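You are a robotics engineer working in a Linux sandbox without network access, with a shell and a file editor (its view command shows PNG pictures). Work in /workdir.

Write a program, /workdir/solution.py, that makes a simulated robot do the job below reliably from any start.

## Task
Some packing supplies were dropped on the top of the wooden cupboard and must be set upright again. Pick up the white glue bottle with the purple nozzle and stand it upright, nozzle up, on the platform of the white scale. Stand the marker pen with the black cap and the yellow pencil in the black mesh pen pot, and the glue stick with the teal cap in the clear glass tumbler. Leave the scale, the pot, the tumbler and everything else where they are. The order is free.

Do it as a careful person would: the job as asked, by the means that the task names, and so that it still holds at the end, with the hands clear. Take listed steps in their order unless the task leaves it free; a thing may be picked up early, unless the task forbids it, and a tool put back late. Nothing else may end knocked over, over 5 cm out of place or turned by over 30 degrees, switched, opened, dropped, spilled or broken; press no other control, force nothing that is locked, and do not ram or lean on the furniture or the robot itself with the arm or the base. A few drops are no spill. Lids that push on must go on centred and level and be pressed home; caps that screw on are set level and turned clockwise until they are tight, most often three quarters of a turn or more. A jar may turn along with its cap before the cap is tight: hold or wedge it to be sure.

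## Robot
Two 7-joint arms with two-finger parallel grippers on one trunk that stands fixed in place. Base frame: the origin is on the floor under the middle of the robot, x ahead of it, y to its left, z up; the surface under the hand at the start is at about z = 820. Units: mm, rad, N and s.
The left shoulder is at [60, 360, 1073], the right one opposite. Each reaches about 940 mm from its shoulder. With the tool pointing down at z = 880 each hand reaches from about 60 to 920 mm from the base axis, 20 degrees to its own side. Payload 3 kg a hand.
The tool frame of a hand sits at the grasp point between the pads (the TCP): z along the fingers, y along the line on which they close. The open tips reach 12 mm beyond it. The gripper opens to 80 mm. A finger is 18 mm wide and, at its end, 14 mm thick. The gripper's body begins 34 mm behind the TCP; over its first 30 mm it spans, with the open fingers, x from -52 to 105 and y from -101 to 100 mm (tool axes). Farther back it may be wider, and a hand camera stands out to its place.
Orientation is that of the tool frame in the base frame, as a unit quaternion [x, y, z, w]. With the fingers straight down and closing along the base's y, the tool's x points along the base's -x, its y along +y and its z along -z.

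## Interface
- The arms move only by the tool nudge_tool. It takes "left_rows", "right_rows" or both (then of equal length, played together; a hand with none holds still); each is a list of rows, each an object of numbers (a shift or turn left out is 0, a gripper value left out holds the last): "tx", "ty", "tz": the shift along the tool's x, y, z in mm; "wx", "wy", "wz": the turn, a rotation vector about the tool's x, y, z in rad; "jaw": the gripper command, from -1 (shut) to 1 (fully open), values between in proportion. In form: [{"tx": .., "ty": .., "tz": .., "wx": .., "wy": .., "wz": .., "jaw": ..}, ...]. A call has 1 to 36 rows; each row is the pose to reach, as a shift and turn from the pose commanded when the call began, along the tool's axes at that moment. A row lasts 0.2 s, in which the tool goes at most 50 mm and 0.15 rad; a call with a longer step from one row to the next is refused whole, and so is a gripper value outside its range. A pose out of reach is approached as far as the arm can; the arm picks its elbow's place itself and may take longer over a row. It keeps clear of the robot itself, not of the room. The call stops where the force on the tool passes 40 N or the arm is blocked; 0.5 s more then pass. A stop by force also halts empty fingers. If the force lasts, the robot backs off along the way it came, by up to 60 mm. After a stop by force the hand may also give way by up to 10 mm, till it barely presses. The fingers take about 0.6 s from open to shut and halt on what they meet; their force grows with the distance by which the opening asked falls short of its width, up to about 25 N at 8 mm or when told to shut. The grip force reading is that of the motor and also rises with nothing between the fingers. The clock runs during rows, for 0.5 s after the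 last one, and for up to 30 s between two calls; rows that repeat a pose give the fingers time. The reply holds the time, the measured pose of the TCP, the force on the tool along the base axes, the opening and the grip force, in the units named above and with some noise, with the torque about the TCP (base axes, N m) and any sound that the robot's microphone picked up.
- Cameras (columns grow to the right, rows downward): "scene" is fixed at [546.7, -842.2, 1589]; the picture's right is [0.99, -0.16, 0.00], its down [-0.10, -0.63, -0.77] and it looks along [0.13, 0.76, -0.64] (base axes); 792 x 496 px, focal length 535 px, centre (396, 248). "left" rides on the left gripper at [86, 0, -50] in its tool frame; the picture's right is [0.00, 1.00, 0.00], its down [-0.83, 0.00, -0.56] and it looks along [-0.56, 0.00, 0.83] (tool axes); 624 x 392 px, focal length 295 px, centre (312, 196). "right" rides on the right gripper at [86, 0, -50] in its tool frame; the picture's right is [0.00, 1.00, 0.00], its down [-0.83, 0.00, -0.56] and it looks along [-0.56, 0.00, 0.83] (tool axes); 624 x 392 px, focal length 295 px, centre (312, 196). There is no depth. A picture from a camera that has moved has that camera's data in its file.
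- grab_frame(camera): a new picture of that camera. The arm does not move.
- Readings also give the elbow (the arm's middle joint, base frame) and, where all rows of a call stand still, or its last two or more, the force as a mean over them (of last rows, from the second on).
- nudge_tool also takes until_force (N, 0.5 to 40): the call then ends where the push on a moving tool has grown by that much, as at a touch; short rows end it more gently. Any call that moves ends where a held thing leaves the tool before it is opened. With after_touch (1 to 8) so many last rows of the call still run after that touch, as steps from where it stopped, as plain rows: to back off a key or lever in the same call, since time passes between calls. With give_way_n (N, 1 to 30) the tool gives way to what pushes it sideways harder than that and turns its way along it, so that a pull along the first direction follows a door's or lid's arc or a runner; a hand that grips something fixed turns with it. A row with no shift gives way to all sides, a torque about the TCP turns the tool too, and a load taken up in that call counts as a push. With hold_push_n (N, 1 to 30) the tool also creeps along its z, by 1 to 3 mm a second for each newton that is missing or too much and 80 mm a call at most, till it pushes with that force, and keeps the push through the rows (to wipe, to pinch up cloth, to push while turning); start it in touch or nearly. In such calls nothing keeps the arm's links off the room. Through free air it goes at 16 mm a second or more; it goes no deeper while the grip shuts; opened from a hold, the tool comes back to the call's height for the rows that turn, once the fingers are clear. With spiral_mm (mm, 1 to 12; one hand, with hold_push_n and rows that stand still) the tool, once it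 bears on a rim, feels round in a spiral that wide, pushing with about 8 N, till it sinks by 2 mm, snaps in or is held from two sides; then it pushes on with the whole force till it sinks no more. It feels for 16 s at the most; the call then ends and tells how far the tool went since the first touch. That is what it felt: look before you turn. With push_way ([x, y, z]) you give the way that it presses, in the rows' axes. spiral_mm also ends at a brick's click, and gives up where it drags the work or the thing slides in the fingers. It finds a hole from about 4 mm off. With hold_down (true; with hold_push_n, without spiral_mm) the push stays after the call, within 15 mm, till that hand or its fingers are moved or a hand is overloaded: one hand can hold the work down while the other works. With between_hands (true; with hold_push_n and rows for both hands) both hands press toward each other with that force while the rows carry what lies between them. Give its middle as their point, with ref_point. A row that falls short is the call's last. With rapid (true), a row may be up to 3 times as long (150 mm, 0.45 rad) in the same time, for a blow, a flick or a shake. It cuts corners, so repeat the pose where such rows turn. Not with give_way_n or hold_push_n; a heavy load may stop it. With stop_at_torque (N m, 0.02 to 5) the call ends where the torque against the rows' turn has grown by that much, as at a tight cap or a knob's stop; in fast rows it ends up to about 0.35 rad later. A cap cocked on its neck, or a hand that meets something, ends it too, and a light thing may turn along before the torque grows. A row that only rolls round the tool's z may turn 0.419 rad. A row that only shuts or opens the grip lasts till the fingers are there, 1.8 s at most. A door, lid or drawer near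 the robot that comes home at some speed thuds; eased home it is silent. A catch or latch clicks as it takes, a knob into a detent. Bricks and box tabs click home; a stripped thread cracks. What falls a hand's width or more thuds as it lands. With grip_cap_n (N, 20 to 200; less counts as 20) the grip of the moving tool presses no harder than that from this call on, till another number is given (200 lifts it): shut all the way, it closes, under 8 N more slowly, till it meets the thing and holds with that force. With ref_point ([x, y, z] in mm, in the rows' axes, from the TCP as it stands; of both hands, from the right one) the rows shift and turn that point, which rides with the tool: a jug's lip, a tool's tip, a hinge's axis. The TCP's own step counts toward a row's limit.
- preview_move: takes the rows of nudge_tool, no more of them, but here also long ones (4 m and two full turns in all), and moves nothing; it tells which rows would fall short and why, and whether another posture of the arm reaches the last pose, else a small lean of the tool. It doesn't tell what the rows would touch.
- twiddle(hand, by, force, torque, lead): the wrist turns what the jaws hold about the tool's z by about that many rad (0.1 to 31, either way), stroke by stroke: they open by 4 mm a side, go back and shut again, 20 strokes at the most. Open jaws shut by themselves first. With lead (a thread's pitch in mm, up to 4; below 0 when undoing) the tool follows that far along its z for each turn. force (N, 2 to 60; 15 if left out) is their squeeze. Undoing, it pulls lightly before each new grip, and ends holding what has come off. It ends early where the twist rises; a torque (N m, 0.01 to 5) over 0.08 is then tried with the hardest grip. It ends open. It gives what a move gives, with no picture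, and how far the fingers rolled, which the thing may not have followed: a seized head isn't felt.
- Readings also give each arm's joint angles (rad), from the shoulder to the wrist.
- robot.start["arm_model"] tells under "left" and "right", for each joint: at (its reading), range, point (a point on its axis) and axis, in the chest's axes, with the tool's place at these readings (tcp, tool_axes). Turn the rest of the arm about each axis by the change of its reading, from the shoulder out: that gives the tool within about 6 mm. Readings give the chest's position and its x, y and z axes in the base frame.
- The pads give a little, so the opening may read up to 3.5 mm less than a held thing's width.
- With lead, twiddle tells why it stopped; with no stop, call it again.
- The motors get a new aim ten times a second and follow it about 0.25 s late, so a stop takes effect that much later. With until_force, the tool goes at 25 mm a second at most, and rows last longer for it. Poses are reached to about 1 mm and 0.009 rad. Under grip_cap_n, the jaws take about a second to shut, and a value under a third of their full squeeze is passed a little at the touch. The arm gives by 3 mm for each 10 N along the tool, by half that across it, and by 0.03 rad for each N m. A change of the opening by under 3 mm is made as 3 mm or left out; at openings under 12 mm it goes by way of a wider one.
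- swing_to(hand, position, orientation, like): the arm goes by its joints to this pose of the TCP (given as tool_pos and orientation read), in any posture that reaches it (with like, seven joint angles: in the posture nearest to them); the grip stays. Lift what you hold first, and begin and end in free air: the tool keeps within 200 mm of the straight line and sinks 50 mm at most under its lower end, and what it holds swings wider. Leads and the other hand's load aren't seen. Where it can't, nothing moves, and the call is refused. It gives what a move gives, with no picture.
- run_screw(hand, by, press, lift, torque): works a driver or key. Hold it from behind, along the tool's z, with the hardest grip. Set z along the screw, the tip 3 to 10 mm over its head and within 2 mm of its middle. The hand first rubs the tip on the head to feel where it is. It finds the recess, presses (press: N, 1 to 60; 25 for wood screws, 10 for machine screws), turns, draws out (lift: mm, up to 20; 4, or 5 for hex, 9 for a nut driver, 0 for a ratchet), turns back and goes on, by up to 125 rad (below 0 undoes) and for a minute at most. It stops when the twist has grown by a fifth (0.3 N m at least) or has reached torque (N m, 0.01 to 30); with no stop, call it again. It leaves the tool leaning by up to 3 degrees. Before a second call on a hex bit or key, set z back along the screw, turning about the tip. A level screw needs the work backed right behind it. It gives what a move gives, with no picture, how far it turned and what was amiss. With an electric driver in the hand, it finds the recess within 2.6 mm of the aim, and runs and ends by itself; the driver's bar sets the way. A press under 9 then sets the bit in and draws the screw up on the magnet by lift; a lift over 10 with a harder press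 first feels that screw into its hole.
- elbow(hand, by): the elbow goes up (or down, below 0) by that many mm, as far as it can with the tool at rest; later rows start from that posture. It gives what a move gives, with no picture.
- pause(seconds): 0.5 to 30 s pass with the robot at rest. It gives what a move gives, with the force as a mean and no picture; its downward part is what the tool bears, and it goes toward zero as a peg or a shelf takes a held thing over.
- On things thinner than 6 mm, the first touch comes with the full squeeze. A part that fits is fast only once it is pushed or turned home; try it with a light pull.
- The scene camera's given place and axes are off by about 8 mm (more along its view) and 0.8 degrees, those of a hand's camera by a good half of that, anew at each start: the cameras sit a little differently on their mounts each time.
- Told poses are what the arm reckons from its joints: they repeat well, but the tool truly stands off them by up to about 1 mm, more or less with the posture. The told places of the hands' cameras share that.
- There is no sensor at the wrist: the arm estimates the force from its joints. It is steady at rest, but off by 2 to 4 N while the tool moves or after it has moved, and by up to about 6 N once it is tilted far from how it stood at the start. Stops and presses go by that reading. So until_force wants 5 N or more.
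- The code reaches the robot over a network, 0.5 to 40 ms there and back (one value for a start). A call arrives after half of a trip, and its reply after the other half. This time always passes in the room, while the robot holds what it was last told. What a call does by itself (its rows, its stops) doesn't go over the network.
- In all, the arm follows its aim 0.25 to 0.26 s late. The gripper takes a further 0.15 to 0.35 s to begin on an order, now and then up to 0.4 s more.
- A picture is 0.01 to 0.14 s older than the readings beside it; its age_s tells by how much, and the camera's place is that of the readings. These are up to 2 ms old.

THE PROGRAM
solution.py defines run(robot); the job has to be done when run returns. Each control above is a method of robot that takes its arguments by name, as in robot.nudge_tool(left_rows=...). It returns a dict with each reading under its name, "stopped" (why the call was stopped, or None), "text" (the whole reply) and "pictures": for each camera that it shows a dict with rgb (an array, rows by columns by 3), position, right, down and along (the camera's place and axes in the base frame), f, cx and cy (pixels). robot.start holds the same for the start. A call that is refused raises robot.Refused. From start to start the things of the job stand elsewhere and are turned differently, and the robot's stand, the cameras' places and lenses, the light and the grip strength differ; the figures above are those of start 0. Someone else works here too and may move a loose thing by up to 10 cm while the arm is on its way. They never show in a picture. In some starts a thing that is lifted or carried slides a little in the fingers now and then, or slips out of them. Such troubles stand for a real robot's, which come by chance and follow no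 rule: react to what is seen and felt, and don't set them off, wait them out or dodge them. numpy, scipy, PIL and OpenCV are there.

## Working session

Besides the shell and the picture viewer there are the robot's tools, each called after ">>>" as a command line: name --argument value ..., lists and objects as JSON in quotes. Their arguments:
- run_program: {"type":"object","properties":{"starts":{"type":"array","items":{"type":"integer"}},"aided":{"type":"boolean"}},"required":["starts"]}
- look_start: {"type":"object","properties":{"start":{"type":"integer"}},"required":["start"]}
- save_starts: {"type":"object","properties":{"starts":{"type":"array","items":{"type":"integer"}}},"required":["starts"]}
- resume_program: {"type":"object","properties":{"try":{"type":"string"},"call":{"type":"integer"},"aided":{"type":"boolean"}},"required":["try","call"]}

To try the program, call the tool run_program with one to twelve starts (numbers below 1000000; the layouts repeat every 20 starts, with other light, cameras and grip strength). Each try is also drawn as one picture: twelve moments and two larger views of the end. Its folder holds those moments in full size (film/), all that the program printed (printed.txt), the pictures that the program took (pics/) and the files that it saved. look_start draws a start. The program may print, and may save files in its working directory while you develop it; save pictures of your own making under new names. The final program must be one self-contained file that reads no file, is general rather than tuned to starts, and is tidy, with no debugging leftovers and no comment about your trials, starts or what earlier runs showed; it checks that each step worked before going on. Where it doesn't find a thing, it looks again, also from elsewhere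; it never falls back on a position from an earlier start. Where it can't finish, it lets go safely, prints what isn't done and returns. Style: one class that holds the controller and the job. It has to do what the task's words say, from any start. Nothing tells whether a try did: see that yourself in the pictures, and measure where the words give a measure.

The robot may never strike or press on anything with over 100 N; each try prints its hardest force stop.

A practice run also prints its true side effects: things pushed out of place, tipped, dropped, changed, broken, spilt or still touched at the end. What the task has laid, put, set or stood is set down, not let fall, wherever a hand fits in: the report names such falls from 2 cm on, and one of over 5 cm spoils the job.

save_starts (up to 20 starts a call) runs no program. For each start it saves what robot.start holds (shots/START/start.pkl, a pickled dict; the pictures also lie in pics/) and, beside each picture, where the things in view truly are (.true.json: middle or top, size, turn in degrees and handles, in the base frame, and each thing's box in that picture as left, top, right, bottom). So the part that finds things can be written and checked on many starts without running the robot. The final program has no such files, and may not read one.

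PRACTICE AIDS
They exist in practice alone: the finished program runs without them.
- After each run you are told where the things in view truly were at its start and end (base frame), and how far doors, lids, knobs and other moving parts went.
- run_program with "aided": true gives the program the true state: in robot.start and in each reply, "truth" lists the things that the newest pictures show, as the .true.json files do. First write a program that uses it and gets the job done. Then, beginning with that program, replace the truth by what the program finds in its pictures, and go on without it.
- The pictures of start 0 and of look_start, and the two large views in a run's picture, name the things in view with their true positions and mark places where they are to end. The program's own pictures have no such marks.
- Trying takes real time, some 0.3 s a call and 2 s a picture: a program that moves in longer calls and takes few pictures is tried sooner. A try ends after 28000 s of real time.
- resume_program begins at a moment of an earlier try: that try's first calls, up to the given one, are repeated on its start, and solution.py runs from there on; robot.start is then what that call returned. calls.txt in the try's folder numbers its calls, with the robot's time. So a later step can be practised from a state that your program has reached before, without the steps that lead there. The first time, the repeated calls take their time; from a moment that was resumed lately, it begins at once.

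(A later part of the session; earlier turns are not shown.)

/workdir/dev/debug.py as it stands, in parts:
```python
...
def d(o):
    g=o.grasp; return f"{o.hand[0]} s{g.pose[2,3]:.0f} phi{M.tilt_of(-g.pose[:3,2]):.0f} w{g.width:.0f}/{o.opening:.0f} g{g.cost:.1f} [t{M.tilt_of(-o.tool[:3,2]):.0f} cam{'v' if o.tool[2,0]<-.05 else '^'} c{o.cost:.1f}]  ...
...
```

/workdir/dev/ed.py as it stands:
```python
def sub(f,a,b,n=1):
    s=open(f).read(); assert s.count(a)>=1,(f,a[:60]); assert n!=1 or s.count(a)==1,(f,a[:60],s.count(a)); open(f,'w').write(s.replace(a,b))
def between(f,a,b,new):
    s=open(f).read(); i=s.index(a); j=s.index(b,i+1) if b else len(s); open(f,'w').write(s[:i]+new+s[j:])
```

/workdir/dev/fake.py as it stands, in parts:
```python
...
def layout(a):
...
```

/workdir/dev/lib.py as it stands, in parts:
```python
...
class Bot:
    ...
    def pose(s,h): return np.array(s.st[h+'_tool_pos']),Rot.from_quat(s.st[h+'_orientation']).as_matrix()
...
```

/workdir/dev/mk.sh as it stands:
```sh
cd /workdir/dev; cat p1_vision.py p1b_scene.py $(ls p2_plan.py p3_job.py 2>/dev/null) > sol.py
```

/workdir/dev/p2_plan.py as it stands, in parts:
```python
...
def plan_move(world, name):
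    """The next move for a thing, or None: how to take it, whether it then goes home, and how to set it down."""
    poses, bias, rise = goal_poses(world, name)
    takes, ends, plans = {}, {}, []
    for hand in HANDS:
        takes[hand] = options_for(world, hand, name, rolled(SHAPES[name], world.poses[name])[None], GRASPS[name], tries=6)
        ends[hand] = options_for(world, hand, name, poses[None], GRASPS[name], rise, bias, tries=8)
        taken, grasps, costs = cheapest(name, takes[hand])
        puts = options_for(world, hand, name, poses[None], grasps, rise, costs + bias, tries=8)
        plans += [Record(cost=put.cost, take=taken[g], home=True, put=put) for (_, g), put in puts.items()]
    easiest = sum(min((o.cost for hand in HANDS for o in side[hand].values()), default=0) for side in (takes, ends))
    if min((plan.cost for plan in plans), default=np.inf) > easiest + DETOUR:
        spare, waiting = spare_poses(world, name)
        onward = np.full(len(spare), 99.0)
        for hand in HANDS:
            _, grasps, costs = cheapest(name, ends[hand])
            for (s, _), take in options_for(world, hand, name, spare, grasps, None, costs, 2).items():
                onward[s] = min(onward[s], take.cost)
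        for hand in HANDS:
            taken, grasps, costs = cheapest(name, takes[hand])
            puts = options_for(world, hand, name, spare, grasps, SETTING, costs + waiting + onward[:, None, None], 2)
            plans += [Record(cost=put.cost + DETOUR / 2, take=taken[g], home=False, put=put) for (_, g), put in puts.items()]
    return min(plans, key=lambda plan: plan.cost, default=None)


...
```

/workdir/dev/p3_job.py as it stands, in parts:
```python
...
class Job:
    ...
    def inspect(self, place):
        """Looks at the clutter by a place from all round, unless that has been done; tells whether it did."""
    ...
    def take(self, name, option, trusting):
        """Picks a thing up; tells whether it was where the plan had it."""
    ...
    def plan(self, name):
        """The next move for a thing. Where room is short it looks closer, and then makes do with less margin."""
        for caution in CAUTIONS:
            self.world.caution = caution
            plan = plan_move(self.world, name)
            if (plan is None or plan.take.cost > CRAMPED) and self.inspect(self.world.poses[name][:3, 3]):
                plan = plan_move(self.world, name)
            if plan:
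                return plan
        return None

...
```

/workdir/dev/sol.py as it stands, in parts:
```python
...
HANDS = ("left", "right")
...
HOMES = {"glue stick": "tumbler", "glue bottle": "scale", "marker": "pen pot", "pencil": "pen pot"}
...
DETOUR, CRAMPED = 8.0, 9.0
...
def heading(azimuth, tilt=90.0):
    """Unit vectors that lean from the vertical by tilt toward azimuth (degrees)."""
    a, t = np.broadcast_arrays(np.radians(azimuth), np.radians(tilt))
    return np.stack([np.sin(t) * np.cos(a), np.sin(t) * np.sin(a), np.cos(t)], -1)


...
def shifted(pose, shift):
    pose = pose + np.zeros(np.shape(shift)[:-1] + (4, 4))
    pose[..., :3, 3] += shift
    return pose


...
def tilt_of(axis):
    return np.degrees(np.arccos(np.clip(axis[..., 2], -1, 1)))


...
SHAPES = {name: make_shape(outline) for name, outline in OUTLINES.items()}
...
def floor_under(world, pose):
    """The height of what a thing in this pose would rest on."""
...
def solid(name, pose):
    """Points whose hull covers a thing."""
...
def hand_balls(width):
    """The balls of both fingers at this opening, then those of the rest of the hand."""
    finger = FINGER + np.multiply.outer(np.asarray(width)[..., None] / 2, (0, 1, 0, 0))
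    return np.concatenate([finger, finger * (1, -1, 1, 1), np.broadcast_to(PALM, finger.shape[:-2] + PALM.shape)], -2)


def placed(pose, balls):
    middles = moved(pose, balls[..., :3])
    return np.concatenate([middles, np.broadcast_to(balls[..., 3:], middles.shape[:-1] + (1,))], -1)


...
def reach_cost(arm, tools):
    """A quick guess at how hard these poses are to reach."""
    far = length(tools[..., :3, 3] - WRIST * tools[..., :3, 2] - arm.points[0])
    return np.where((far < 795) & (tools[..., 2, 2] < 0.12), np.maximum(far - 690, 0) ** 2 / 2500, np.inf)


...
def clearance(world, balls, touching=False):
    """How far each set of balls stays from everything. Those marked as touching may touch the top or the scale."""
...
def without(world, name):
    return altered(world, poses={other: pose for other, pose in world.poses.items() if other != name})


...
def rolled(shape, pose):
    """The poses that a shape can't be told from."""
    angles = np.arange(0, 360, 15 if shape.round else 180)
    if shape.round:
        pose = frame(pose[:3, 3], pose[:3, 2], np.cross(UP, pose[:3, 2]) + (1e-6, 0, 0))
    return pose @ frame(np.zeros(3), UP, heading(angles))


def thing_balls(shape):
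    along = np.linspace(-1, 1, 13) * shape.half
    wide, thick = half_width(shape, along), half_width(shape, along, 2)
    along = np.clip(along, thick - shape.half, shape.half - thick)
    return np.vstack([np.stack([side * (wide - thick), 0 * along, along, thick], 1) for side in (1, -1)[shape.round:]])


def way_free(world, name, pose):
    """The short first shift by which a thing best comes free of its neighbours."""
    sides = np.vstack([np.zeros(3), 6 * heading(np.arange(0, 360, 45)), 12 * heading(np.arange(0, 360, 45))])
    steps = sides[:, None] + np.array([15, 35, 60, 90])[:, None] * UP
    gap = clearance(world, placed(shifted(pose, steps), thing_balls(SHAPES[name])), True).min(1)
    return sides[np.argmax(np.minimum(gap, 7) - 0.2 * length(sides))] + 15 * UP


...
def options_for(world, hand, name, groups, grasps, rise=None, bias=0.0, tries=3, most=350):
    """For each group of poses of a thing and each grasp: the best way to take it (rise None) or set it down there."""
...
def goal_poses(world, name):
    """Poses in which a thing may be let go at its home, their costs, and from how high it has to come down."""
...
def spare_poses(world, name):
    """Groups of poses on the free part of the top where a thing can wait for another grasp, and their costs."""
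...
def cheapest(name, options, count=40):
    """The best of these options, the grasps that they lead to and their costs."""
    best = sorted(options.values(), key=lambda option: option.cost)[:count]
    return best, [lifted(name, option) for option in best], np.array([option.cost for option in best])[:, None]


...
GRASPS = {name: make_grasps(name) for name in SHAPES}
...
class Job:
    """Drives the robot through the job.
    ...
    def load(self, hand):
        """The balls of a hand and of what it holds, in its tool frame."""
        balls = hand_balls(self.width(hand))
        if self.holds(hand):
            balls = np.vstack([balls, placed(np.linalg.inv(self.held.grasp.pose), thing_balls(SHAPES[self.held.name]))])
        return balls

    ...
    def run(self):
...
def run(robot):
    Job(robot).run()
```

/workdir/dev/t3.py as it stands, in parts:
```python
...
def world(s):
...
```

```bash
cd /workdir/dev; cat > e1.py <<'EOF'
from ed import sub,between
sub('p2_plan.py','np.full(len(spare), 99.0)','np.full(len(spare), np.inf)')
sub('p3_job.py','''            if (plan is None or plan.take.cost > CRAMPED) and self.inspect(self.world.poses[name][:3, 3]):
                plan = plan_move(self.world, name)
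''','''            if (plan is None or plan.take.cost > CRAMPED) and self.inspect(self.world.poses[name][:3, 3]):
                plan = plan_move(self.world, name)
            if plan is None and self.inspect(self.world.poses[HOMES[name]][:3, 3]):
                plan = plan_move(self.world, name)
''')
EOF
python e1.py; sh mk.sh; (timeout 560 python fake.py R1 R10 R13 R14 R15 > o1.txt 2>&1 &) ; timeout 560 python fake.py R3 R16 R17 R18 R19 > o2.txt 2>&1; sleep 15; cat o1.txt o2.txt | cut -c1-500
```

```text
R1 ok 56s  stick:l1s |  stick:r2H | bottle:r5s | bottle:l3H | marker:l5H | pencil:l3H
R10 ok 73s  stick:l17sc-3 |  stick:r4H | bottle:r30s | bottle:l3H | marker:l4s | marker:r3H | pencil:r4H
R13 ok 34s  stick:l3s |  stick:r4H | bottle:r3H | marker:l3H | pencil:l3H
R14 ok 32s  stick:l6s |  stick:r3H | bottle:r4H | marker:l5s | marker:r3H | pencil:r3H
R15 ok 74s aim l [877. 507. 869.] |  stick:l24s |  stick:r9H | bottle:r14s | bottle:l3H | marker:l3s | marker:r4H | pencil:r3H
R3 ok 60s  stick:l1s |  stick:r3H | bottle:r39s | bottle:l3H | NONE marker [752. 633. 829.] | pencil:l2s | pencil:r3H | marker:l2s | marker:r3H
R16 ok 110s aim l [921. 410. 870.] |  stick:l25sc-3 |  stick:r3H | bottle:r15sc-17 | HIT@80 -5 ('nudge', 'right', 45) [ 790. -696. 1049.] | bottle:r4H | marker:l2s | marker:r4H | pencil:r3H
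R17 ok 44s  stick:l1s |  stick:r3H | bottle:r4s | bottle:l3H | marker:l2s | marker:r3H | pencil:r3H
R18 ok 52s  stick:l6s |  stick:r2H | bottle:r10s | bottle:l3H | marker:l14s | marker:r4H | pencil:r3H
R19 FAIL 67s  stick:l2s |  stick:r3H | bottle:r12s | bottle:l7H | NONE marker [834. 520. 828.] | pencil:r3H | NONE marker [836. 520. 828.]
```

```bash
cd /workdir/dev; cat > t6.py <<'EOF'
import numpy as np,sol as M,fake as F
from t3 import world
np.set_printoptions(precision=0,suppress=True)
for k in range(20):
    W=world(k); o=W.poses['scale'][:3,3]-[696,250,0]
    print(k,o[:2],*[(W.poses[n][:3,3]-o)[:2] for n in('marker','glue stick')],round(float(F.gap(W,'marker'))),round(float(F.gap(W,'glue stick'))))
for a in('R19','R3'):
    W=F.layout(a); o=W.poses['scale'][:3,3]-[696,250,0]; n='marker'
    print(a,(W.poses[n][:3,3]-o)[:2],W.poses[n][:3,2]*100,F.gap(W,n),(W.poses['glue stick'][:3,3]-o)[:2])
EOF
python t6.py; cat t9.py | head -30
```

```text
0 [-0. -0.] [780. 466.] [796. 546.] 28 59
1 [ 2. -0.] [571. 416.] [668. 480.] 42 39
2 [-2. -1.] [644. 479.] [732. 510.] 30 28
3 [100. 100.] [600. 412.] [802. 408.] 53 48
4 [-0. 50.] [594. 554.] [604. 434.] 42 42
5 [ 50. -48.] [592. 602.] [876. 306.] 114 12
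6 [-2.  2.] [764. 424.] [620. 592.] 24 123
7 [ 48. 100.] [622. 474.] [850. 450.] 97 15
8 [ 0. 52.] [624. 408.] [773. 414.] 60 67
9 [50. 50.] [756. 420.] [848. 544.] 55 25
10 [-0. 52.] [632. 502.] [630. 640.] 108 97
11 [  0. 100.] [549. 342.] [793. 394.] 28 46
12 [ 2. -0.] [560. 472.] [664. 460.] 81 83
13 [ -2. -98.] [614. 486.] [584. 544.] 44 44
14 [-0.  2.] [620. 506.] [966. 372.] 126 14
15 [ -2. -98.] [610. 664.] [846. 324.] 65 28
16 [   2. -199.] [640. 547.] [963. 487.] 114 12
17 [-0.  2.] [658. 488.] [898. 282.] 98 20
18 [-2. -1.] [658. 420.] [638. 546.] 47 98
19 [98.  2.] [670. 452.] [564. 451.] 51 82
R19 [737. 518.] [-38.  93.   0.] 10.795669698793104 [687. 557.]
R3 [653. 534.] [  -8. -100.    0.] 36.71984328301302 [599. 447.]
from rv import *
import copy
from debug import d
R=Run(sys.argv[1])
for a in sys.argv[2:]:
    rec=[r for r in R.recs if r[0]=='plan' and a.split(':')[0] in r[2]['name']][int(a.split(':')[1])]; W0=R.world(rec); n=rec[2]['name']; W=M.without(W0,n); out=[]
    for g in M.GRASPS[n]:
        for P in M.rolled(M.SHAPES[n],W0.poses[n]):
            T=P@g.pose
            if T[2,2]>0.1: continue
            B=M.placed(T,M.hand_balls(min(g.width+14,80))); c=M.clearance(W,B[:,None],M.FINGERS[:,None]); k=c.argmin()
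            W2=copy.copy(W); W2.poses={}; c2=M.clearance(W2,B[k][None,None],M.FINGERS[k])[0]
            r=min(M.reach_cost(W.arms[h],T) for h in M.HANDS)
            if np.isfinite(r): out.append((c[k],f"s{g.pose[2,3]:.0f} phi{M.tilt_of(-g.pose[:3,2]):.0f} w{g.width:.0f} z{T[:3,2]} x{T[:3,0]} ball{M.hand_balls(80.)[k]} at{B[k,:3]} {'clutter' if abs(c2-c[k])<1e-6 else 'thing'} r{r:.1f}"))
    print(a)
    for c,t in sorted(out)[::-1][:6]: print('  %.1f'%c,t)
    for h in M.HANDS:
        t=M.options_for(W0,h,n,M.rolled(M.SHAPES[n],W0.poses[n])[None],M.GRASPS[n],tries=6)
        for o in M.cheapest(n,t,4)[0]: print('   take',d(o))
```

```bash
cd /workdir/dev; cat > t13.py <<'EOF'
import sys,pickle,numpy as np,fake as F,sol as M
a=sys.argv[1]
g=M.plan_move
def pm(W,n):
    r=g(W,n)
    if r is None and W.caution<-15:
        pickle.dump((W,n),open(f'none_{a}.pkl','wb')); print('saved'); raise SystemExit
    return r
M.plan_move=pm
J=F.Job(F.layout(a),int(a[1:]),.3); J.run()
EOF
(timeout 300 python t13.py R3 > o1.txt 2>&1 &) ; timeout 300 python t13.py R19; sleep 5; cat o1.txt
cat > t14.py <<'EOF'
import sys,pickle,numpy as np,sol as M
from sol import *
from debug import d
np.set_printoptions(precision=0,suppress=True,linewidth=200)
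for a in sys.argv[1:]:
    world,name=pickle.load(open(f'none_{a}.pkl','rb')); world.caution=4
    print({n:P[:3,3] for n,P in world.poses.items()},world.x)
    poses, bias, rise = goal_poses(world, name); print(len(poses))
    for hand in HANDS:
        takes = options_for(world, hand, name, rolled(SHAPES[name], world.poses[name])[None], GRASPS[name], tries=6)
        ends = options_for(world, hand, name, poses[None], GRASPS[name], rise, bias, tries=8)
        print(a,hand,len(takes),len(ends))
        for o in cheapest(name,takes,3)[0]: print('  take',d(o))
        for o in cheapest(name,ends,3)[0]: print('  end',d(o))
        spare, waiting = spare_poses(world, name)
        _, grasps, costs = cheapest(name, ends)
        on=options_for(world, hand, name, spare, grasps, None, costs, 2); print('  onward',len(spare),len(on))
EOF
python t14.py R3 R19
```

```text
saved
saved
{'pen pot': array([ 983., -170.,  820.]), 'tumbler': array([ 748., -277.,  820.]), 'scale': array([795., 349., 820.]), 'marker': array([752., 633., 829.]), 'pencil': array([817.,  90., 824.]), 'glue stick': array([ 748., -277.,  880.]), 'glue bottle': array([814., 350., 926.])} (np.float64(638.0), np.float64(1094.0))
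420
R3 left 41 0
  take l s32 phi77 w17/43 g0.2 [t13 cam^ c2.4] @[752. 633. 829.]
  take l s8 phi77 w17/43 g0.0 [t13 cam^ c2.4] @[752. 633. 829.]
  take l s46 phi77 w17/43 g0.4 [t13 cam^ c2.4] @[752. 633. 829.]
  onward 140 0
R3 right 0 0
  onward 140 0
{'pen pot': array([ 814., -375.,  820.]), 'tumbler': array([ 859., -306.,  820.]), 'scale': array([794., 251., 820.]), 'marker': array([834., 520., 828.]), 'pencil': array([817., -10., 823.]), 'glue stick': array([ 858., -305.,  880.]), 'glue bottle': array([813., 252., 925.])} (np.float64(636.0), np.float64(1092.0))
420
R19 left 0 0
  onward 142 0
R19 right 0 44
  end r s56 phi15 w17/43 g0.6 [t7 camv c5.2] @[ 816. -374.  891.]
  end r s56 phi0 w17/43 g0.6 [t8 camv c5.2] @[ 811. -375.  891.]
  end r s56 phi30 w17/43 g0.6 [t22 camv c5.2] @[ 816. -374.  891.]
  onward 142 320
```

```bash
cd /workdir/dev; cat > t15.py <<'EOF'
import sys,pickle,numpy as np,sol as M,cv2
from t3 import world
np.set_printoptions(precision=0,suppress=True,linewidth=200)
print([(k,int(world(k).poses['pen pot'][0,3]),int(world(k).poses['tumbler'][0,3])) for k in range(20)])
W,n=pickle.load(open('none_R19.pkl','rb'))
h=(W.clutter<=0); top=np.where(h.any(2),h.shape[2]-np.argmax(h[...,::-1],2),0); low=np.where(h.any(2),np.argmax(h,2),0)
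im=np.vstack([cv2.applyColorMap((a*4).astype(np.uint8),cv2.COLORMAP_JET) for a in(top,low)]); im=cv2.resize(im,None,fx=4,fy=4,interpolation=0)
for p in M.solid(n,W.poses[n]): cv2.circle(im,(int((p[1]+920)/7*4),int((p[0]-440)/7*4)),1,(255,255,255))
cv2.imwrite('/workdir/view/a.png',im)
EOF
python t15.py
```

```text
[(0, 852, 779), (1, 693, 855), (2, 782, 757), (3, 862, 960), (4, 934, 784), (5, 836, 950), (6, 797, 928), (7, 740, 936), (8, 840, 678), (9, 765, 961), (10, 752, 718), (11, 838, 714), (12, 865, 727), (13, 940, 767), (14, 820, 789), (15, 939, 777), (16, 780, 627), (17, 633, 953), (18, 883, 922), (19, 920, 773)]
```

View /workdir/view/a.png

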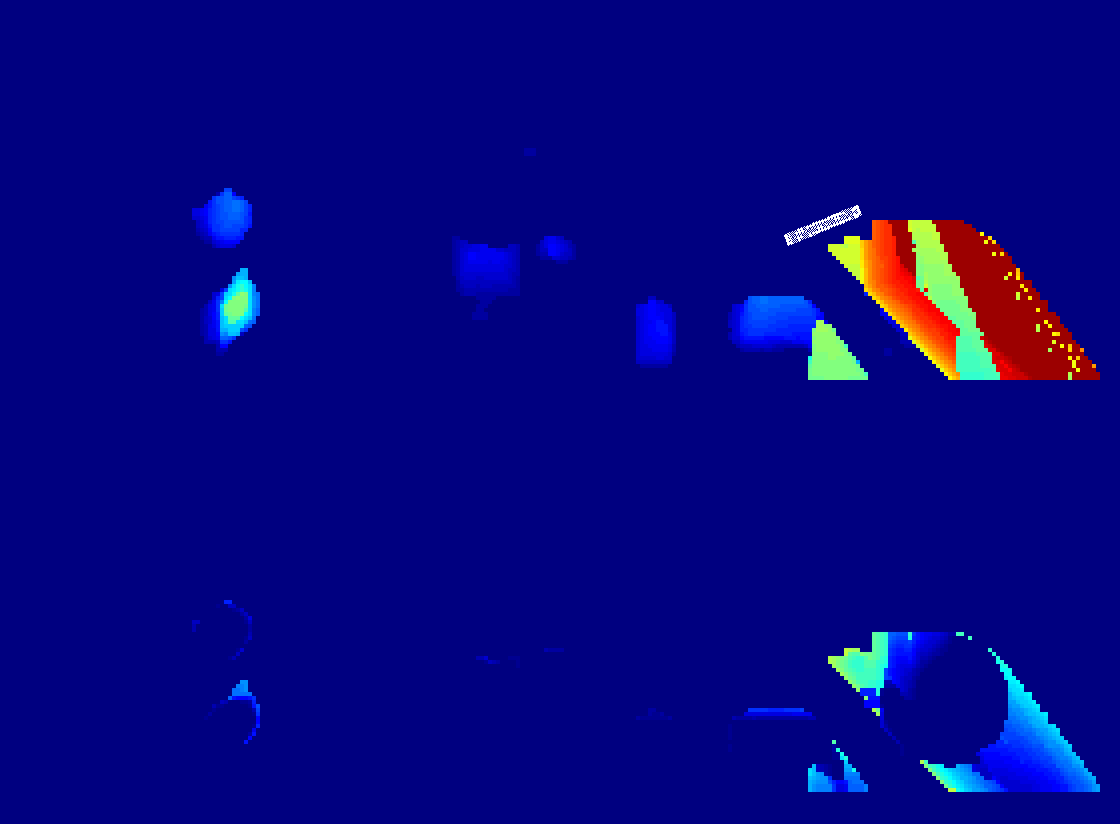

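```bash
cd /workdir/dev; cat > t15.py <<'EOF'
import sys,pickle,numpy as np,sol as M
from debug import d
np.set_printoptions(precision=1,suppress=True,linewidth=200)
W0,n=pickle.load(open('none_R19.pkl','rb'))
for c in (4,-17):
  W0.caution=c; W=M.without(W0,n); out=[]
  for g in M.GRASPS[n]:
    for P in M.rolled(M.SHAPES[n],W0.poses[n]):
        T=P@g.pose
        if T[2,2]>0.1: continue
        B=M.placed(T,M.hand_balls(min(g.width+14,80))); c=M.clearance(W,B[:,None],M.FINGERS[:,None]); k=c.argmin()
        r=M.reach_cost(W.arms['left'],T)
        if np.isfinite(r): out.append((c[k],f"s{g.pose[2,3]:.0f} phi{M.tilt_of(-g.pose[:3,2]):.0f} z{T[:3,2]} x{T[:3,0]} ball{M.hand_balls(80.)[k]} at{B[k,:3]} r{r:.1f}"))
  for c,t in sorted(out)[::-1][:4]: print('  %.1f'%c,t)
  t=M.options_for(W0,'left',n,M.rolled(M.SHAPES[n],W0.poses[n])[None],M.GRASPS[n],tries=6); print(len(t))
  print(M.way_free(W,n,W0.poses[n]),[M.clearance(W,M.placed(M.shifted(W0.poses[n],h*M.UP),M.thing_balls(M.SHAPES[n]))) for h in (20,60,100,135)])
EOF
python t15.py
```

```text
  -4.7 s8 phi57 z[ 0.4 -0.4 -0.8] x[-0.2  0.8 -0.5] ball[  8.  -53.   10.5   1. ] at[806.4 518.5 815.9] r0.8
  -4.7 s8 phi57 z[ 0.4 -0.4 -0.8] x[ 0.2 -0.8  0.5] ball[-8.  53.  10.5  1. ] at[806.4 518.5 815.9] r0.8
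  -4.7 s-56 phi57 z[ 0.4 -0.4 -0.8] x[ 0.2 -0.8  0.5] ball[-8.  53.  10.5  1. ] at[830.6 459.3 815.9] r1.0
  -4.7 s-35 phi57 z[ 0.4 -0.4 -0.8] x[ 0.2 -0.8  0.5] ball[-8.  53.  10.5  1. ] at[822.7 478.7 815.9] r0.9
0
[ 0.  0. 15.] [np.float64(19.99999999998274), np.float64(56.82444458007812), np.float64(48.351994323730466), np.float64(57.70969085693359)]
  -4.7 s32 phi45 z[ 0.4 -0.6 -0.7] x[ 0.1 -0.7  0.7] ball[-8.  53.  10.5  1. ] at[798.4 538.2 816. ] r1.2
  -4.7 s8 phi57 z[ 0.4 -0.4 -0.8] x[-0.2  0.8 -0.5] ball[  8.  -53.   10.5   1. ] at[806.4 518.5 815.9] r0.8
  -4.7 s8 phi57 z[ 0.4 -0.4 -0.8] x[ 0.2 -0.8  0.5] ball[-8.  53.  10.5  1. ] at[806.4 518.5 815.9] r0.8
  -4.7 s46 phi57 z[ 0.4 -0.4 -0.8] x[-0.2  0.8 -0.5] ball[  8.  -53.   10.5   1. ] at[792.1 553.7 815.9] r0.8
0
[ 0.  0. 15.] [np.float64(19.99999999998274), np.float64(59.99999999998274), np.float64(69.35199432373047), np.float64(78.70969085693359)]
```

```bash
cd /workdir/dev; sed -i 's/if T\[2,2\]>0.1: continue/if T[2,2]>0.1 or abs(T[2,1])>.05: continue/' t15.py; python t15.py; python - <<'EOF'
import pickle,numpy as np
W,n=pickle.load(open('/workdir/dev/none_R19.pkl','rb')); print(W.poses[n].round(3),W.z)
EOF
```

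```text
  -23.8 s56 phi30 z[ 0.3 -0.8 -0.5] x[ 0.2 -0.5  0.9] ball[  0. -75. -82.  29.] at[855.6 666.1 876.3] r4.3
  -24.6 s46 phi30 z[ 0.3 -0.8 -0.5] x[ 0.2 -0.5  0.9] ball[  0. -75. -82.  29.] at[859.4 656.8 876.3] r4.2
  -25.8 s32 phi30 z[ 0.3 -0.8 -0.5] x[ 0.2 -0.5  0.9] ball[  0. -75. -82.  29.] at[864.7 643.9 876.3] r4.1
  -25.8 s8 phi45 z[ 0.3 -0.7 -0.7] x[-0.3  0.7 -0.7] ball[ 91.   0. -65.  24.] at[789.5 629.7 817.9] r3.4
0
[ 0.  0. 15.] [np.float64(19.99999999998274), np.float64(56.82444458007812), np.float64(48.351994323730466), np.float64(57.70969085693359)]
  -6.1 s56 phi45 z[ 0.3 -0.7 -0.7] x[ 0.3 -0.7  0.7] ball[  0. -75. -82.  29.] at[860.5 654.  894.3] r3.6
  -7.9 s56 phi57 z[ 0.2 -0.5 -0.8] x[-0.3  0.8 -0.5] ball[  0.  75. -82.  29.] at[865.6 641.7 905.1] r3.3
  -7.9 s56 phi57 z[ 0.2 -0.5 -0.8] x[ 0.3 -0.8  0.5] ball[  0. -75. -82.  29.] at[865.6 641.7 905.1] r3.3
  -8.3 s46 phi45 z[ 0.3 -0.7 -0.7] x[ 0.3 -0.7  0.7] ball[  0. -75. -82.  29.] at[864.3 644.8 894.3] r3.5
0
[ 0.  0. 15.] [np.float64(19.99999999998274), np.float64(59.99999999998274), np.float64(69.35199432373047), np.float64(78.70969085693359)]
[[-9.26000e-01  0.00000e+00 -3.78000e-01  8.34176e+02]
 [-3.78000e-01  0.00000e+00  9.26000e-01  5.20141e+02]
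 [ 0.00000e+00  1.00000e+00  0.00000e+00  8.28283e+02]
 [ 0.00000e+00  0.00000e+00  0.00000e+00  1.00000e+00]] 819.6827891686347
```

```bash
cd /workdir/dev; cat > t15.py <<'EOF'
import sys,numpy as np,sol as M,fake as F
from t3 import world
np.set_printoptions(precision=0,suppress=True,linewidth=200)
r=np.random.default_rng(0)
for n in sys.argv[1:]:
  tot=0;bad=[]
  for k in range(20):
    W=world(k); P0=W.poses[n]; W.caution=-10
    if n=='pencil' and k<4: print(k,P0[:3,3],P0[:3,2]*100)
    for j in range(8):
        P=M.shifted(P0,r.uniform(30,100)*M.heading(r.uniform(-90,90))); W.poses[n]=P
        if F.gap(W,n)<8 or M.floor_under(W,P)>W.z: continue
        tot+=1
        if not any(M.options_for(W,h,n,M.rolled(M.SHAPES[n],P)[None],M.GRASPS[n],tries=6) for h in M.HANDS): bad.append((k,P[:2,3],P[:2,2]*100))
  print(n,tot,len(bad)); [print('  ',*b) for b in bad]
EOF
(timeout 500 python t15.py pencil 'glue bottle' > o1.txt &); timeout 500 python t15.py marker 'glue stick'; sleep 10; cat o1.txt
```

```text
marker 116 3
   6 [811. 503.] [-33.  95.]
   6 [810. 431.] [-33.  95.]
   13 [675. 457.] [-96. -28.]
glue stick 100 3
   5 [1022.  280.] [0. 0.]
   9 [977. 621.] [0. 0.]
   9 [933. 648.] [0. 0.]
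0 [717. -10. 824.] [-100.   -0.   -0.]
1 [717. -10. 825.] [-100.   -0.   -0.]
2 [717. -10. 825.] [-100.   -0.   -0.]
3 [817.  90. 824.] [-100.   -0.   -0.]
pencil 12 0
glue bottle 33 1
   19 [ 910. -390.] [29. 96.]
```

```bash
cd /workdir; cat solution.py
```

```text
import sys; sys.path.insert(0,'/workdir/dev')
from debug import run
```

>>> run_program --starts '[42,43,44,46,47,49]' --aided true

```text
start 42: the program ran to its end; ended at 527 s after 286 calls; force stops 0; side effects: none; picture: runs/012_start42/film.png
truly, at the start (base frame, mm): craft glue bottle middle [643.0, -387.0, 841.0], turned -174.0 degrees; kitchen scale pan top [714.0, 250.0, 838.0], turned -90.0 degrees; glue stick middle [729.0, 509.0, 868.0], turned -143.0 degrees; tumbler middle [757.0, -384.0, 866.0], turned 131.0 degrees; pencil middle [717.0, -10.0, 824.0], turned 0.0 degrees; pen pot middle [782.0, -211.0, 869.0], turned -11.0 degrees; marker pen middle [642.0, 478.0, 829.0], turned 49.0 degrees; kitchen scale tare button middle [610.0, 195.0, 839.0], slid to -0.0 (shut 0.0, open 2.0); kitchen scale middle [696.0, 250.0, 829.0], turned -90.0 degrees; dispatch card middle [626.0, -140.0, 821.0], turned -85.0 degrees; dispatch card middle [616.0, 20.0, 821.0], turned -90.0 degrees; rubber stamp middle [776.0, 50.0, 859.0], turned -90.0 degrees
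truly, at the end (base frame, mm): craft glue bottle middle [714.0, 249.0, 925.0], turned 162.0 degrees; kitchen scale pan top [714.0, 250.0, 838.0], turned -90.0 degrees; glue stick middle [757.0, -381.0, 880.0], turned 54.0 degrees; tumbler middle [757.0, -384.0, 866.0], turned 131.0 degrees; pencil middle [783.0, -194.0, 895.0], turned -120.0 degrees; pen pot middle [782.0, -211.0, 869.0], turned -11.0 degrees; marker pen middle [795.0, -200.0, 890.0], turned 46.0 degrees; ball of twine middle [719.0, -524.0, 855.0], turned 0.0 degrees; desk fan vanes middle [801.0, 720.0, 1085.0], turned to 0.0 degrees (shut 0.0, open 180.0); lid middle [876.0, -510.0, 1030.0], turned 0.0 degrees; kitchen scale tare button middle [610.0, 195.0, 839.0], slid to -0.0 (shut 0.0, open 2.0)
truly, parts that move: kitchen scale tare button slides from 0 (shut) to 2 (open) mm: -0 at the start, -0 to -0 on the way, -0 at the end; desk fan vanes turns from 0 (shut) to 180 (open) degrees: 0 at the start, 0 to 0 on the way, 0 at the end; desk fan speed dial turns from 0 (shut) to 120 (open) degrees: 0 at the start, 0 to 0 on the way, 0 at the end

start 43: the program ran to its end; ended at 584 s after 324 calls; force stops 0; side effects: none; picture: runs/012_start43/film.png
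truly, at the start (base frame, mm): craft glue bottle middle [818.0, -259.0, 841.0], turned 2.0 degrees; kitchen scale pan top [814.0, 350.0, 838.0], turned -90.0 degrees; glue stick middle [902.0, 507.0, 868.0], turned -60.0 degrees; tumbler middle [960.0, -265.0, 866.0], turned -60.0 degrees; pencil middle [817.0, 90.0, 824.0], turned 0.0 degrees; pen pot middle [862.0, -153.0, 869.0], turned 86.0 degrees; marker pen middle [700.0, 511.0, 829.0], turned 27.0 degrees; kitchen scale tare button middle [710.0, 295.0, 839.0], slid to -0.0 (shut 0.0, open 2.0); dispatch card middle [726.0, -40.0, 821.0], turned -85.0 degrees; kitchen scale middle [796.0, 350.0, 829.0], turned -90.0 degrees; dispatch card middle [716.0, 120.0, 821.0], turned -90.0 degrees; rubber stamp middle [876.0, 150.0, 859.0], turned -90.0 degrees
truly, at the end (base frame, mm): craft glue bottle middle [812.0, 350.0, 925.0], turned -29.0 degrees; kitchen scale pan top [814.0, 350.0, 838.0], turned -90.0 degrees; glue stick middle [958.0, -265.0, 880.0], turned -51.0 degrees; tumbler middle [960.0, -265.0, 866.0], turned -60.0 degrees; pencil middle [879.0, -147.0, 896.0], turned -131.0 degrees; pen pot middle [862.0, -153.0, 869.0], turned 87.0 degrees; marker pen middle [872.0, -140.0, 890.0], turned 64.0 degrees; kitchen scale tare button middle [710.0, 295.0, 839.0], slid to -0.0 (shut 0.0, open 2.0)
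truly, parts that move: kitchen scale tare button slides from 0 (shut) to 2 (open) mm: -0 at the start, -0 to -0 on the way, -0 at the end; desk fan vanes turns from 0 (shut) to 180 (open) degrees: 0 at the start, 0 to 0 on the way, 0 at the end; desk fan speed dial turns from 0 (shut) to 120 (open) degrees: 0 at the start, 0 to 0 on the way, 0 at the end; top packing cupboard drawer slides from 0 (shut) to 348 (open) mm: 0 at the start, 0 to 0 on the way, 0 at the end
Trouble with the glue stick: the glue stick slipped out of the fingers.
Trouble with the marker: the marker slipped out of the fingers.

start 44: the program ran to its end; ended at 547 s after 304 calls; force stops 0; side effects: none; picture: runs/012_start44/film.png
truly, at the start (base frame, mm): craft glue bottle middle [709.0, -302.0, 841.0], turned 7.0 degrees; kitchen scale pan top [714.0, 300.0, 838.0], turned -90.0 degrees; glue stick middle [603.0, 483.0, 868.0], turned 117.0 degrees; tumbler middle [784.0, -280.0, 866.0], turned 31.0 degrees; pencil middle [717.0, 40.0, 824.0], turned 0.0 degrees; pen pot middle [934.0, -250.0, 869.0], turned 2.0 degrees; marker pen middle [594.0, 604.0, 829.0], turned 96.0 degrees; kitchen scale tare button middle [610.0, 245.0, 839.0], slid to -0.0 (shut 0.0, open 2.0); dispatch card middle [626.0, -90.0, 821.0], turned -85.0 degrees; kitchen scale middle [696.0, 300.0, 829.0], turned -90.0 degrees; dispatch card middle [616.0, 70.0, 821.0], turned -90.0 degrees
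truly, at the end (base frame, mm): craft glue bottle middle [714.0, 299.0, 925.0], turned -23.0 degrees; kitchen scale pan top [714.0, 300.0, 838.0], turned -90.0 degrees; glue stick middle [785.0, -280.0, 880.0], turned 96.0 degrees; tumbler middle [784.0, -280.0, 866.0], turned 31.0 degrees; pencil middle [943.0, -271.0, 897.0], turned 150.0 degrees; pen pot middle [936.0, -251.0, 869.0], turned 2.0 degrees; marker pen middle [942.0, -253.0, 885.0], turned -32.0 degrees; ball of twine middle [719.0, -474.0, 855.0], turned 0.0 degrees; lid middle [876.0, -460.0, 1030.0], turned 0.0 degrees; kitchen scale tare button middle [610.0, 245.0, 839.0], slid to -0.0 (shut 0.0, open 2.0); kitchen scale middle [696.0, 300.0, 829.0], turned -90.0 degrees; desk fan vanes middle [801.0, 770.0, 1085.0], turned to 0.0 degrees (shut 0.0, open 180.0)
truly, parts that move: kitchen scale tare button slides from 0 (shut) to 2 (open) mm: -0 at the start, -0 to -0 on the way, -0 at the end; desk fan vanes turns from 0 (shut) to 180 (open) degrees: 0 at the start, 0 to 0 on the way, 0 at the end; desk fan speed dial turns from 0 (shut) to 120 (open) degrees: 0 at the start, 0 to 0 on the way, 0 at the end; top packing cupboard drawer slides from 0 (shut) to 348 (open) mm: 0 at the start, 0 to 0 on the way, 0 at the end
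Trouble with the glue stick: the glue stick slipped out of the fingers.
Trouble with the marker: the marker slipped out of the fingers.

start 46: the program ran to its end; ended at 612 s after 341 calls; force stops 0; side effects: none; picture: runs/012_start46/film.png
truly, at the start (base frame, mm): craft glue bottle middle [705.0, -348.0, 841.0], turned 8.0 degrees; kitchen scale pan top [714.0, 250.0, 838.0], turned -90.0 degrees; glue stick middle [617.0, 594.0, 868.0], turned 161.0 degrees; tumbler middle [928.0, -392.0, 866.0], turned 132.0 degrees; pencil middle [717.0, -10.0, 824.0], turned 0.0 degrees; pen pot middle [797.0, -382.0, 869.0], turned -75.0 degrees; marker pen middle [762.0, 425.0, 829.0], turned 109.0 degrees; dispatch card middle [626.0, -140.0, 821.0], turned -85.0 degrees; kitchen scale tare button middle [610.0, 195.0, 839.0], slid to -0.0 (shut 0.0, open 2.0); kitchen scale middle [696.0, 250.0, 829.0], turned -90.0 degrees; dispatch card middle [616.0, 20.0, 821.0], turned -90.0 degrees; ball of twine middle [719.0, -524.0, 855.0], turned 0.0 degrees
truly, at the end (base frame, mm): craft glue bottle middle [712.0, 251.0, 925.0], turned -75.0 degrees; kitchen scale pan top [714.0, 250.0, 838.0], turned -90.0 degrees; glue stick middle [928.0, -393.0, 880.0], turned 44.0 degrees; tumbler middle [928.0, -392.0, 866.0], turned 132.0 degrees; pencil middle [808.0, -372.0, 895.0], turned -158.0 degrees; pen pot middle [797.0, -382.0, 869.0], turned -75.0 degrees; marker pen middle [796.0, -391.0, 885.0], turned -141.0 degrees; ball of twine middle [719.0, -524.0, 855.0], turned 0.0 degrees; desk fan vanes middle [801.0, 720.0, 1085.0], turned to 0.0 degrees (shut 0.0, open 180.0); lid middle [876.0, -510.0, 1030.0], turned 0.0 degrees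; kitchen scale tare button middle [610.0, 195.0, 839.0], slid to -0.0 (shut 0.0, open 2.0)
truly, parts that move: kitchen scale tare button slides from 0 (shut) to 2 (open) mm: -0 at the start, -0 to -0 on the way, -0 at the end; desk fan vanes turns from 0 (shut) to 180 (open) degrees: 0 at the start, 0 to 0 on the way, 0 at the end; desk fan speed dial turns from 0 (shut) to 120 (open) degrees: 0 at the start, 0 to 0 on the way, 0 at the end; right packing cupboard door turns from 0 (shut) to 108 (open) degrees: 0 at the start, 0 to 0 on the way, 0 at the end; top packing cupboard drawer slides from 0 (shut) to 348 (open) mm: 0 at the start, 0 to 0 on the way, 0 at the end
Trouble with the glue bottle: the right hand did not get there: stopped in row 15 (right hand): the held thing left the tool; the commanded pose is now the measured one.
Trouble with the marker: the marker slipped out of the fingers.
Trouble with the marker: the marker slipped out of the fingers.

start 47: the program ran to its end; ended at 528 s after 289 calls; force stops 0; side effects: none; picture: runs/012_start47/film.png
truly, at the start (base frame, mm): craft glue bottle middle [790.0, -258.0, 841.0], turned -17.0 degrees; kitchen scale pan top [764.0, 350.0, 838.0], turned -90.0 degrees; glue stick middle [897.0, 550.0, 868.0], turned 65.0 degrees; tumbler middle [936.0, -217.0, 866.0], turned -43.0 degrees; pencil middle [767.0, 90.0, 824.0], turned 0.0 degrees; pen pot middle [740.0, -180.0, 869.0], turned 77.0 degrees; marker pen middle [670.0, 574.0, 829.0], turned 144.0 degrees; kitchen scale tare button middle [660.0, 295.0, 839.0], slid to -0.0 (shut 0.0, open 2.0); dispatch card middle [676.0, -40.0, 821.0], turned -85.0 degrees; lid middle [926.0, -410.0, 1030.0], turned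 0.0 degrees; ball of twine middle [769.0, -424.0, 855.0], turned 0.0 degrees; dispatch card middle [666.0, 120.0, 821.0], turned -90.0 degrees; kitchen scale middle [746.0, 350.0, 829.0], turned -90.0 degrees; water bottle middle [926.0, -410.0, 926.0], turned 0.0 degrees
truly, at the end (base frame, mm): craft glue bottle middle [765.0, 352.0, 925.0], turned -32.0 degrees; kitchen scale pan top [764.0, 350.0, 838.0], turned -90.0 degrees; glue stick middle [934.0, -218.0, 880.0], turned 62.0 degrees; tumbler middle [936.0, -217.0, 866.0], turned -43.0 degrees; pencil middle [747.0, -194.0, 895.0], turned 124.0 degrees; pen pot middle [741.0, -180.0, 869.0], turned 83.0 degrees; marker pen middle [758.0, -181.0, 890.0], turned 20.0 degrees; kitchen scale tare button middle [660.0, 295.0, 839.0], slid to -0.0 (shut 0.0, open 2.0); ball of twine middle [769.0, -424.0, 855.0], turned 0.0 degrees; kitchen scale middle [746.0, 350.0, 829.0], turned -90.0 degrees
truly, parts that move: kitchen scale tare button slides from 0 (shut) to 2 (open) mm: -0 at the start, -0 to -0 on the way, -0 at the end; desk fan vanes turns from 0 (shut) to 180 (open) degrees: 0 at the start, 0 to 0 on the way, 0 at the end; desk fan speed dial turns from 0 (shut) to 120 (open) degrees: 0 at the start, 0 to 0 on the way, 0 at the end; top packing cupboard drawer slides from 0 (shut) to 348 (open) mm: 0 at the start, 0 to 0 on the way, 0 at the end; right packing cupboard door turns from 0 (shut) to 108 (open) degrees: 0 at the start, 0 to 0 on the way, 0 at the end; left packing cupboard door turns from 0 (shut) to 108 (open) degrees: 0 at the start, 0 to 0 on the way, 0 at the end
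Trouble with the glue stick: the left hand did not get there: stopped in row 20 (left hand): the held thing left the tool; the commanded pose is now the measured one.
Trouble with the marker: the marker slipped out of the fingers.

start 49: the program ran to its end; ended at 499 s after 268 calls; force stops 0; side effects: none; picture: runs/012_start49/film.png
truly, at the start (base frame, mm): craft glue bottle middle [768.0, -307.0, 841.0], turned 3.0 degrees; kitchen scale pan top [764.0, 300.0, 838.0], turned -90.0 degrees; glue stick middle [897.0, 593.0, 868.0], turned 71.0 degrees; tumbler middle [961.0, -271.0, 866.0], turned 74.0 degrees; pencil middle [767.0, 40.0, 824.0], turned 0.0 degrees; pen pot middle [765.0, -164.0, 869.0], turned 89.0 degrees; marker pen middle [805.0, 470.0, 829.0], turned -176.0 degrees; kitchen scale tare button middle [660.0, 245.0, 839.0], slid to -0.0 (shut 0.0, open 2.0); dispatch card middle [676.0, -90.0, 821.0], turned -85.0 degrees
truly, at the end (base frame, mm): craft glue bottle middle [762.0, 300.0, 925.0], turned -25.0 degrees; kitchen scale pan top [764.0, 300.0, 838.0], turned -90.0 degrees; glue stick middle [959.0, -273.0, 880.0], turned -59.0 degrees; tumbler middle [961.0, -271.0, 866.0], turned 74.0 degrees; pencil middle [763.0, -181.0, 895.0], turned 107.0 degrees; pen pot middle [765.0, -165.0, 869.0], turned 89.0 degrees; marker pen middle [773.0, -179.0, 890.0], turned -66.0 degrees; ball of twine middle [769.0, -474.0, 855.0], turned 0.0 degrees; kitchen scale tare button middle [660.0, 245.0, 839.0], slid to -0.0 (shut 0.0, open 2.0)
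truly, parts that move: kitchen scale tare button slides from 0 (shut) to 2 (open) mm: -0 at the start, -0 to -0 on the way, -0 at the end; desk fan vanes turns from 0 (shut) to 180 (open) degrees: 0 at the start, 0 to 0 on the way, 0 at the end; desk fan speed dial turns from 0 (shut) to 120 (open) degrees: 0 at the start, 0 to 0 on the way, 0 at the end
```

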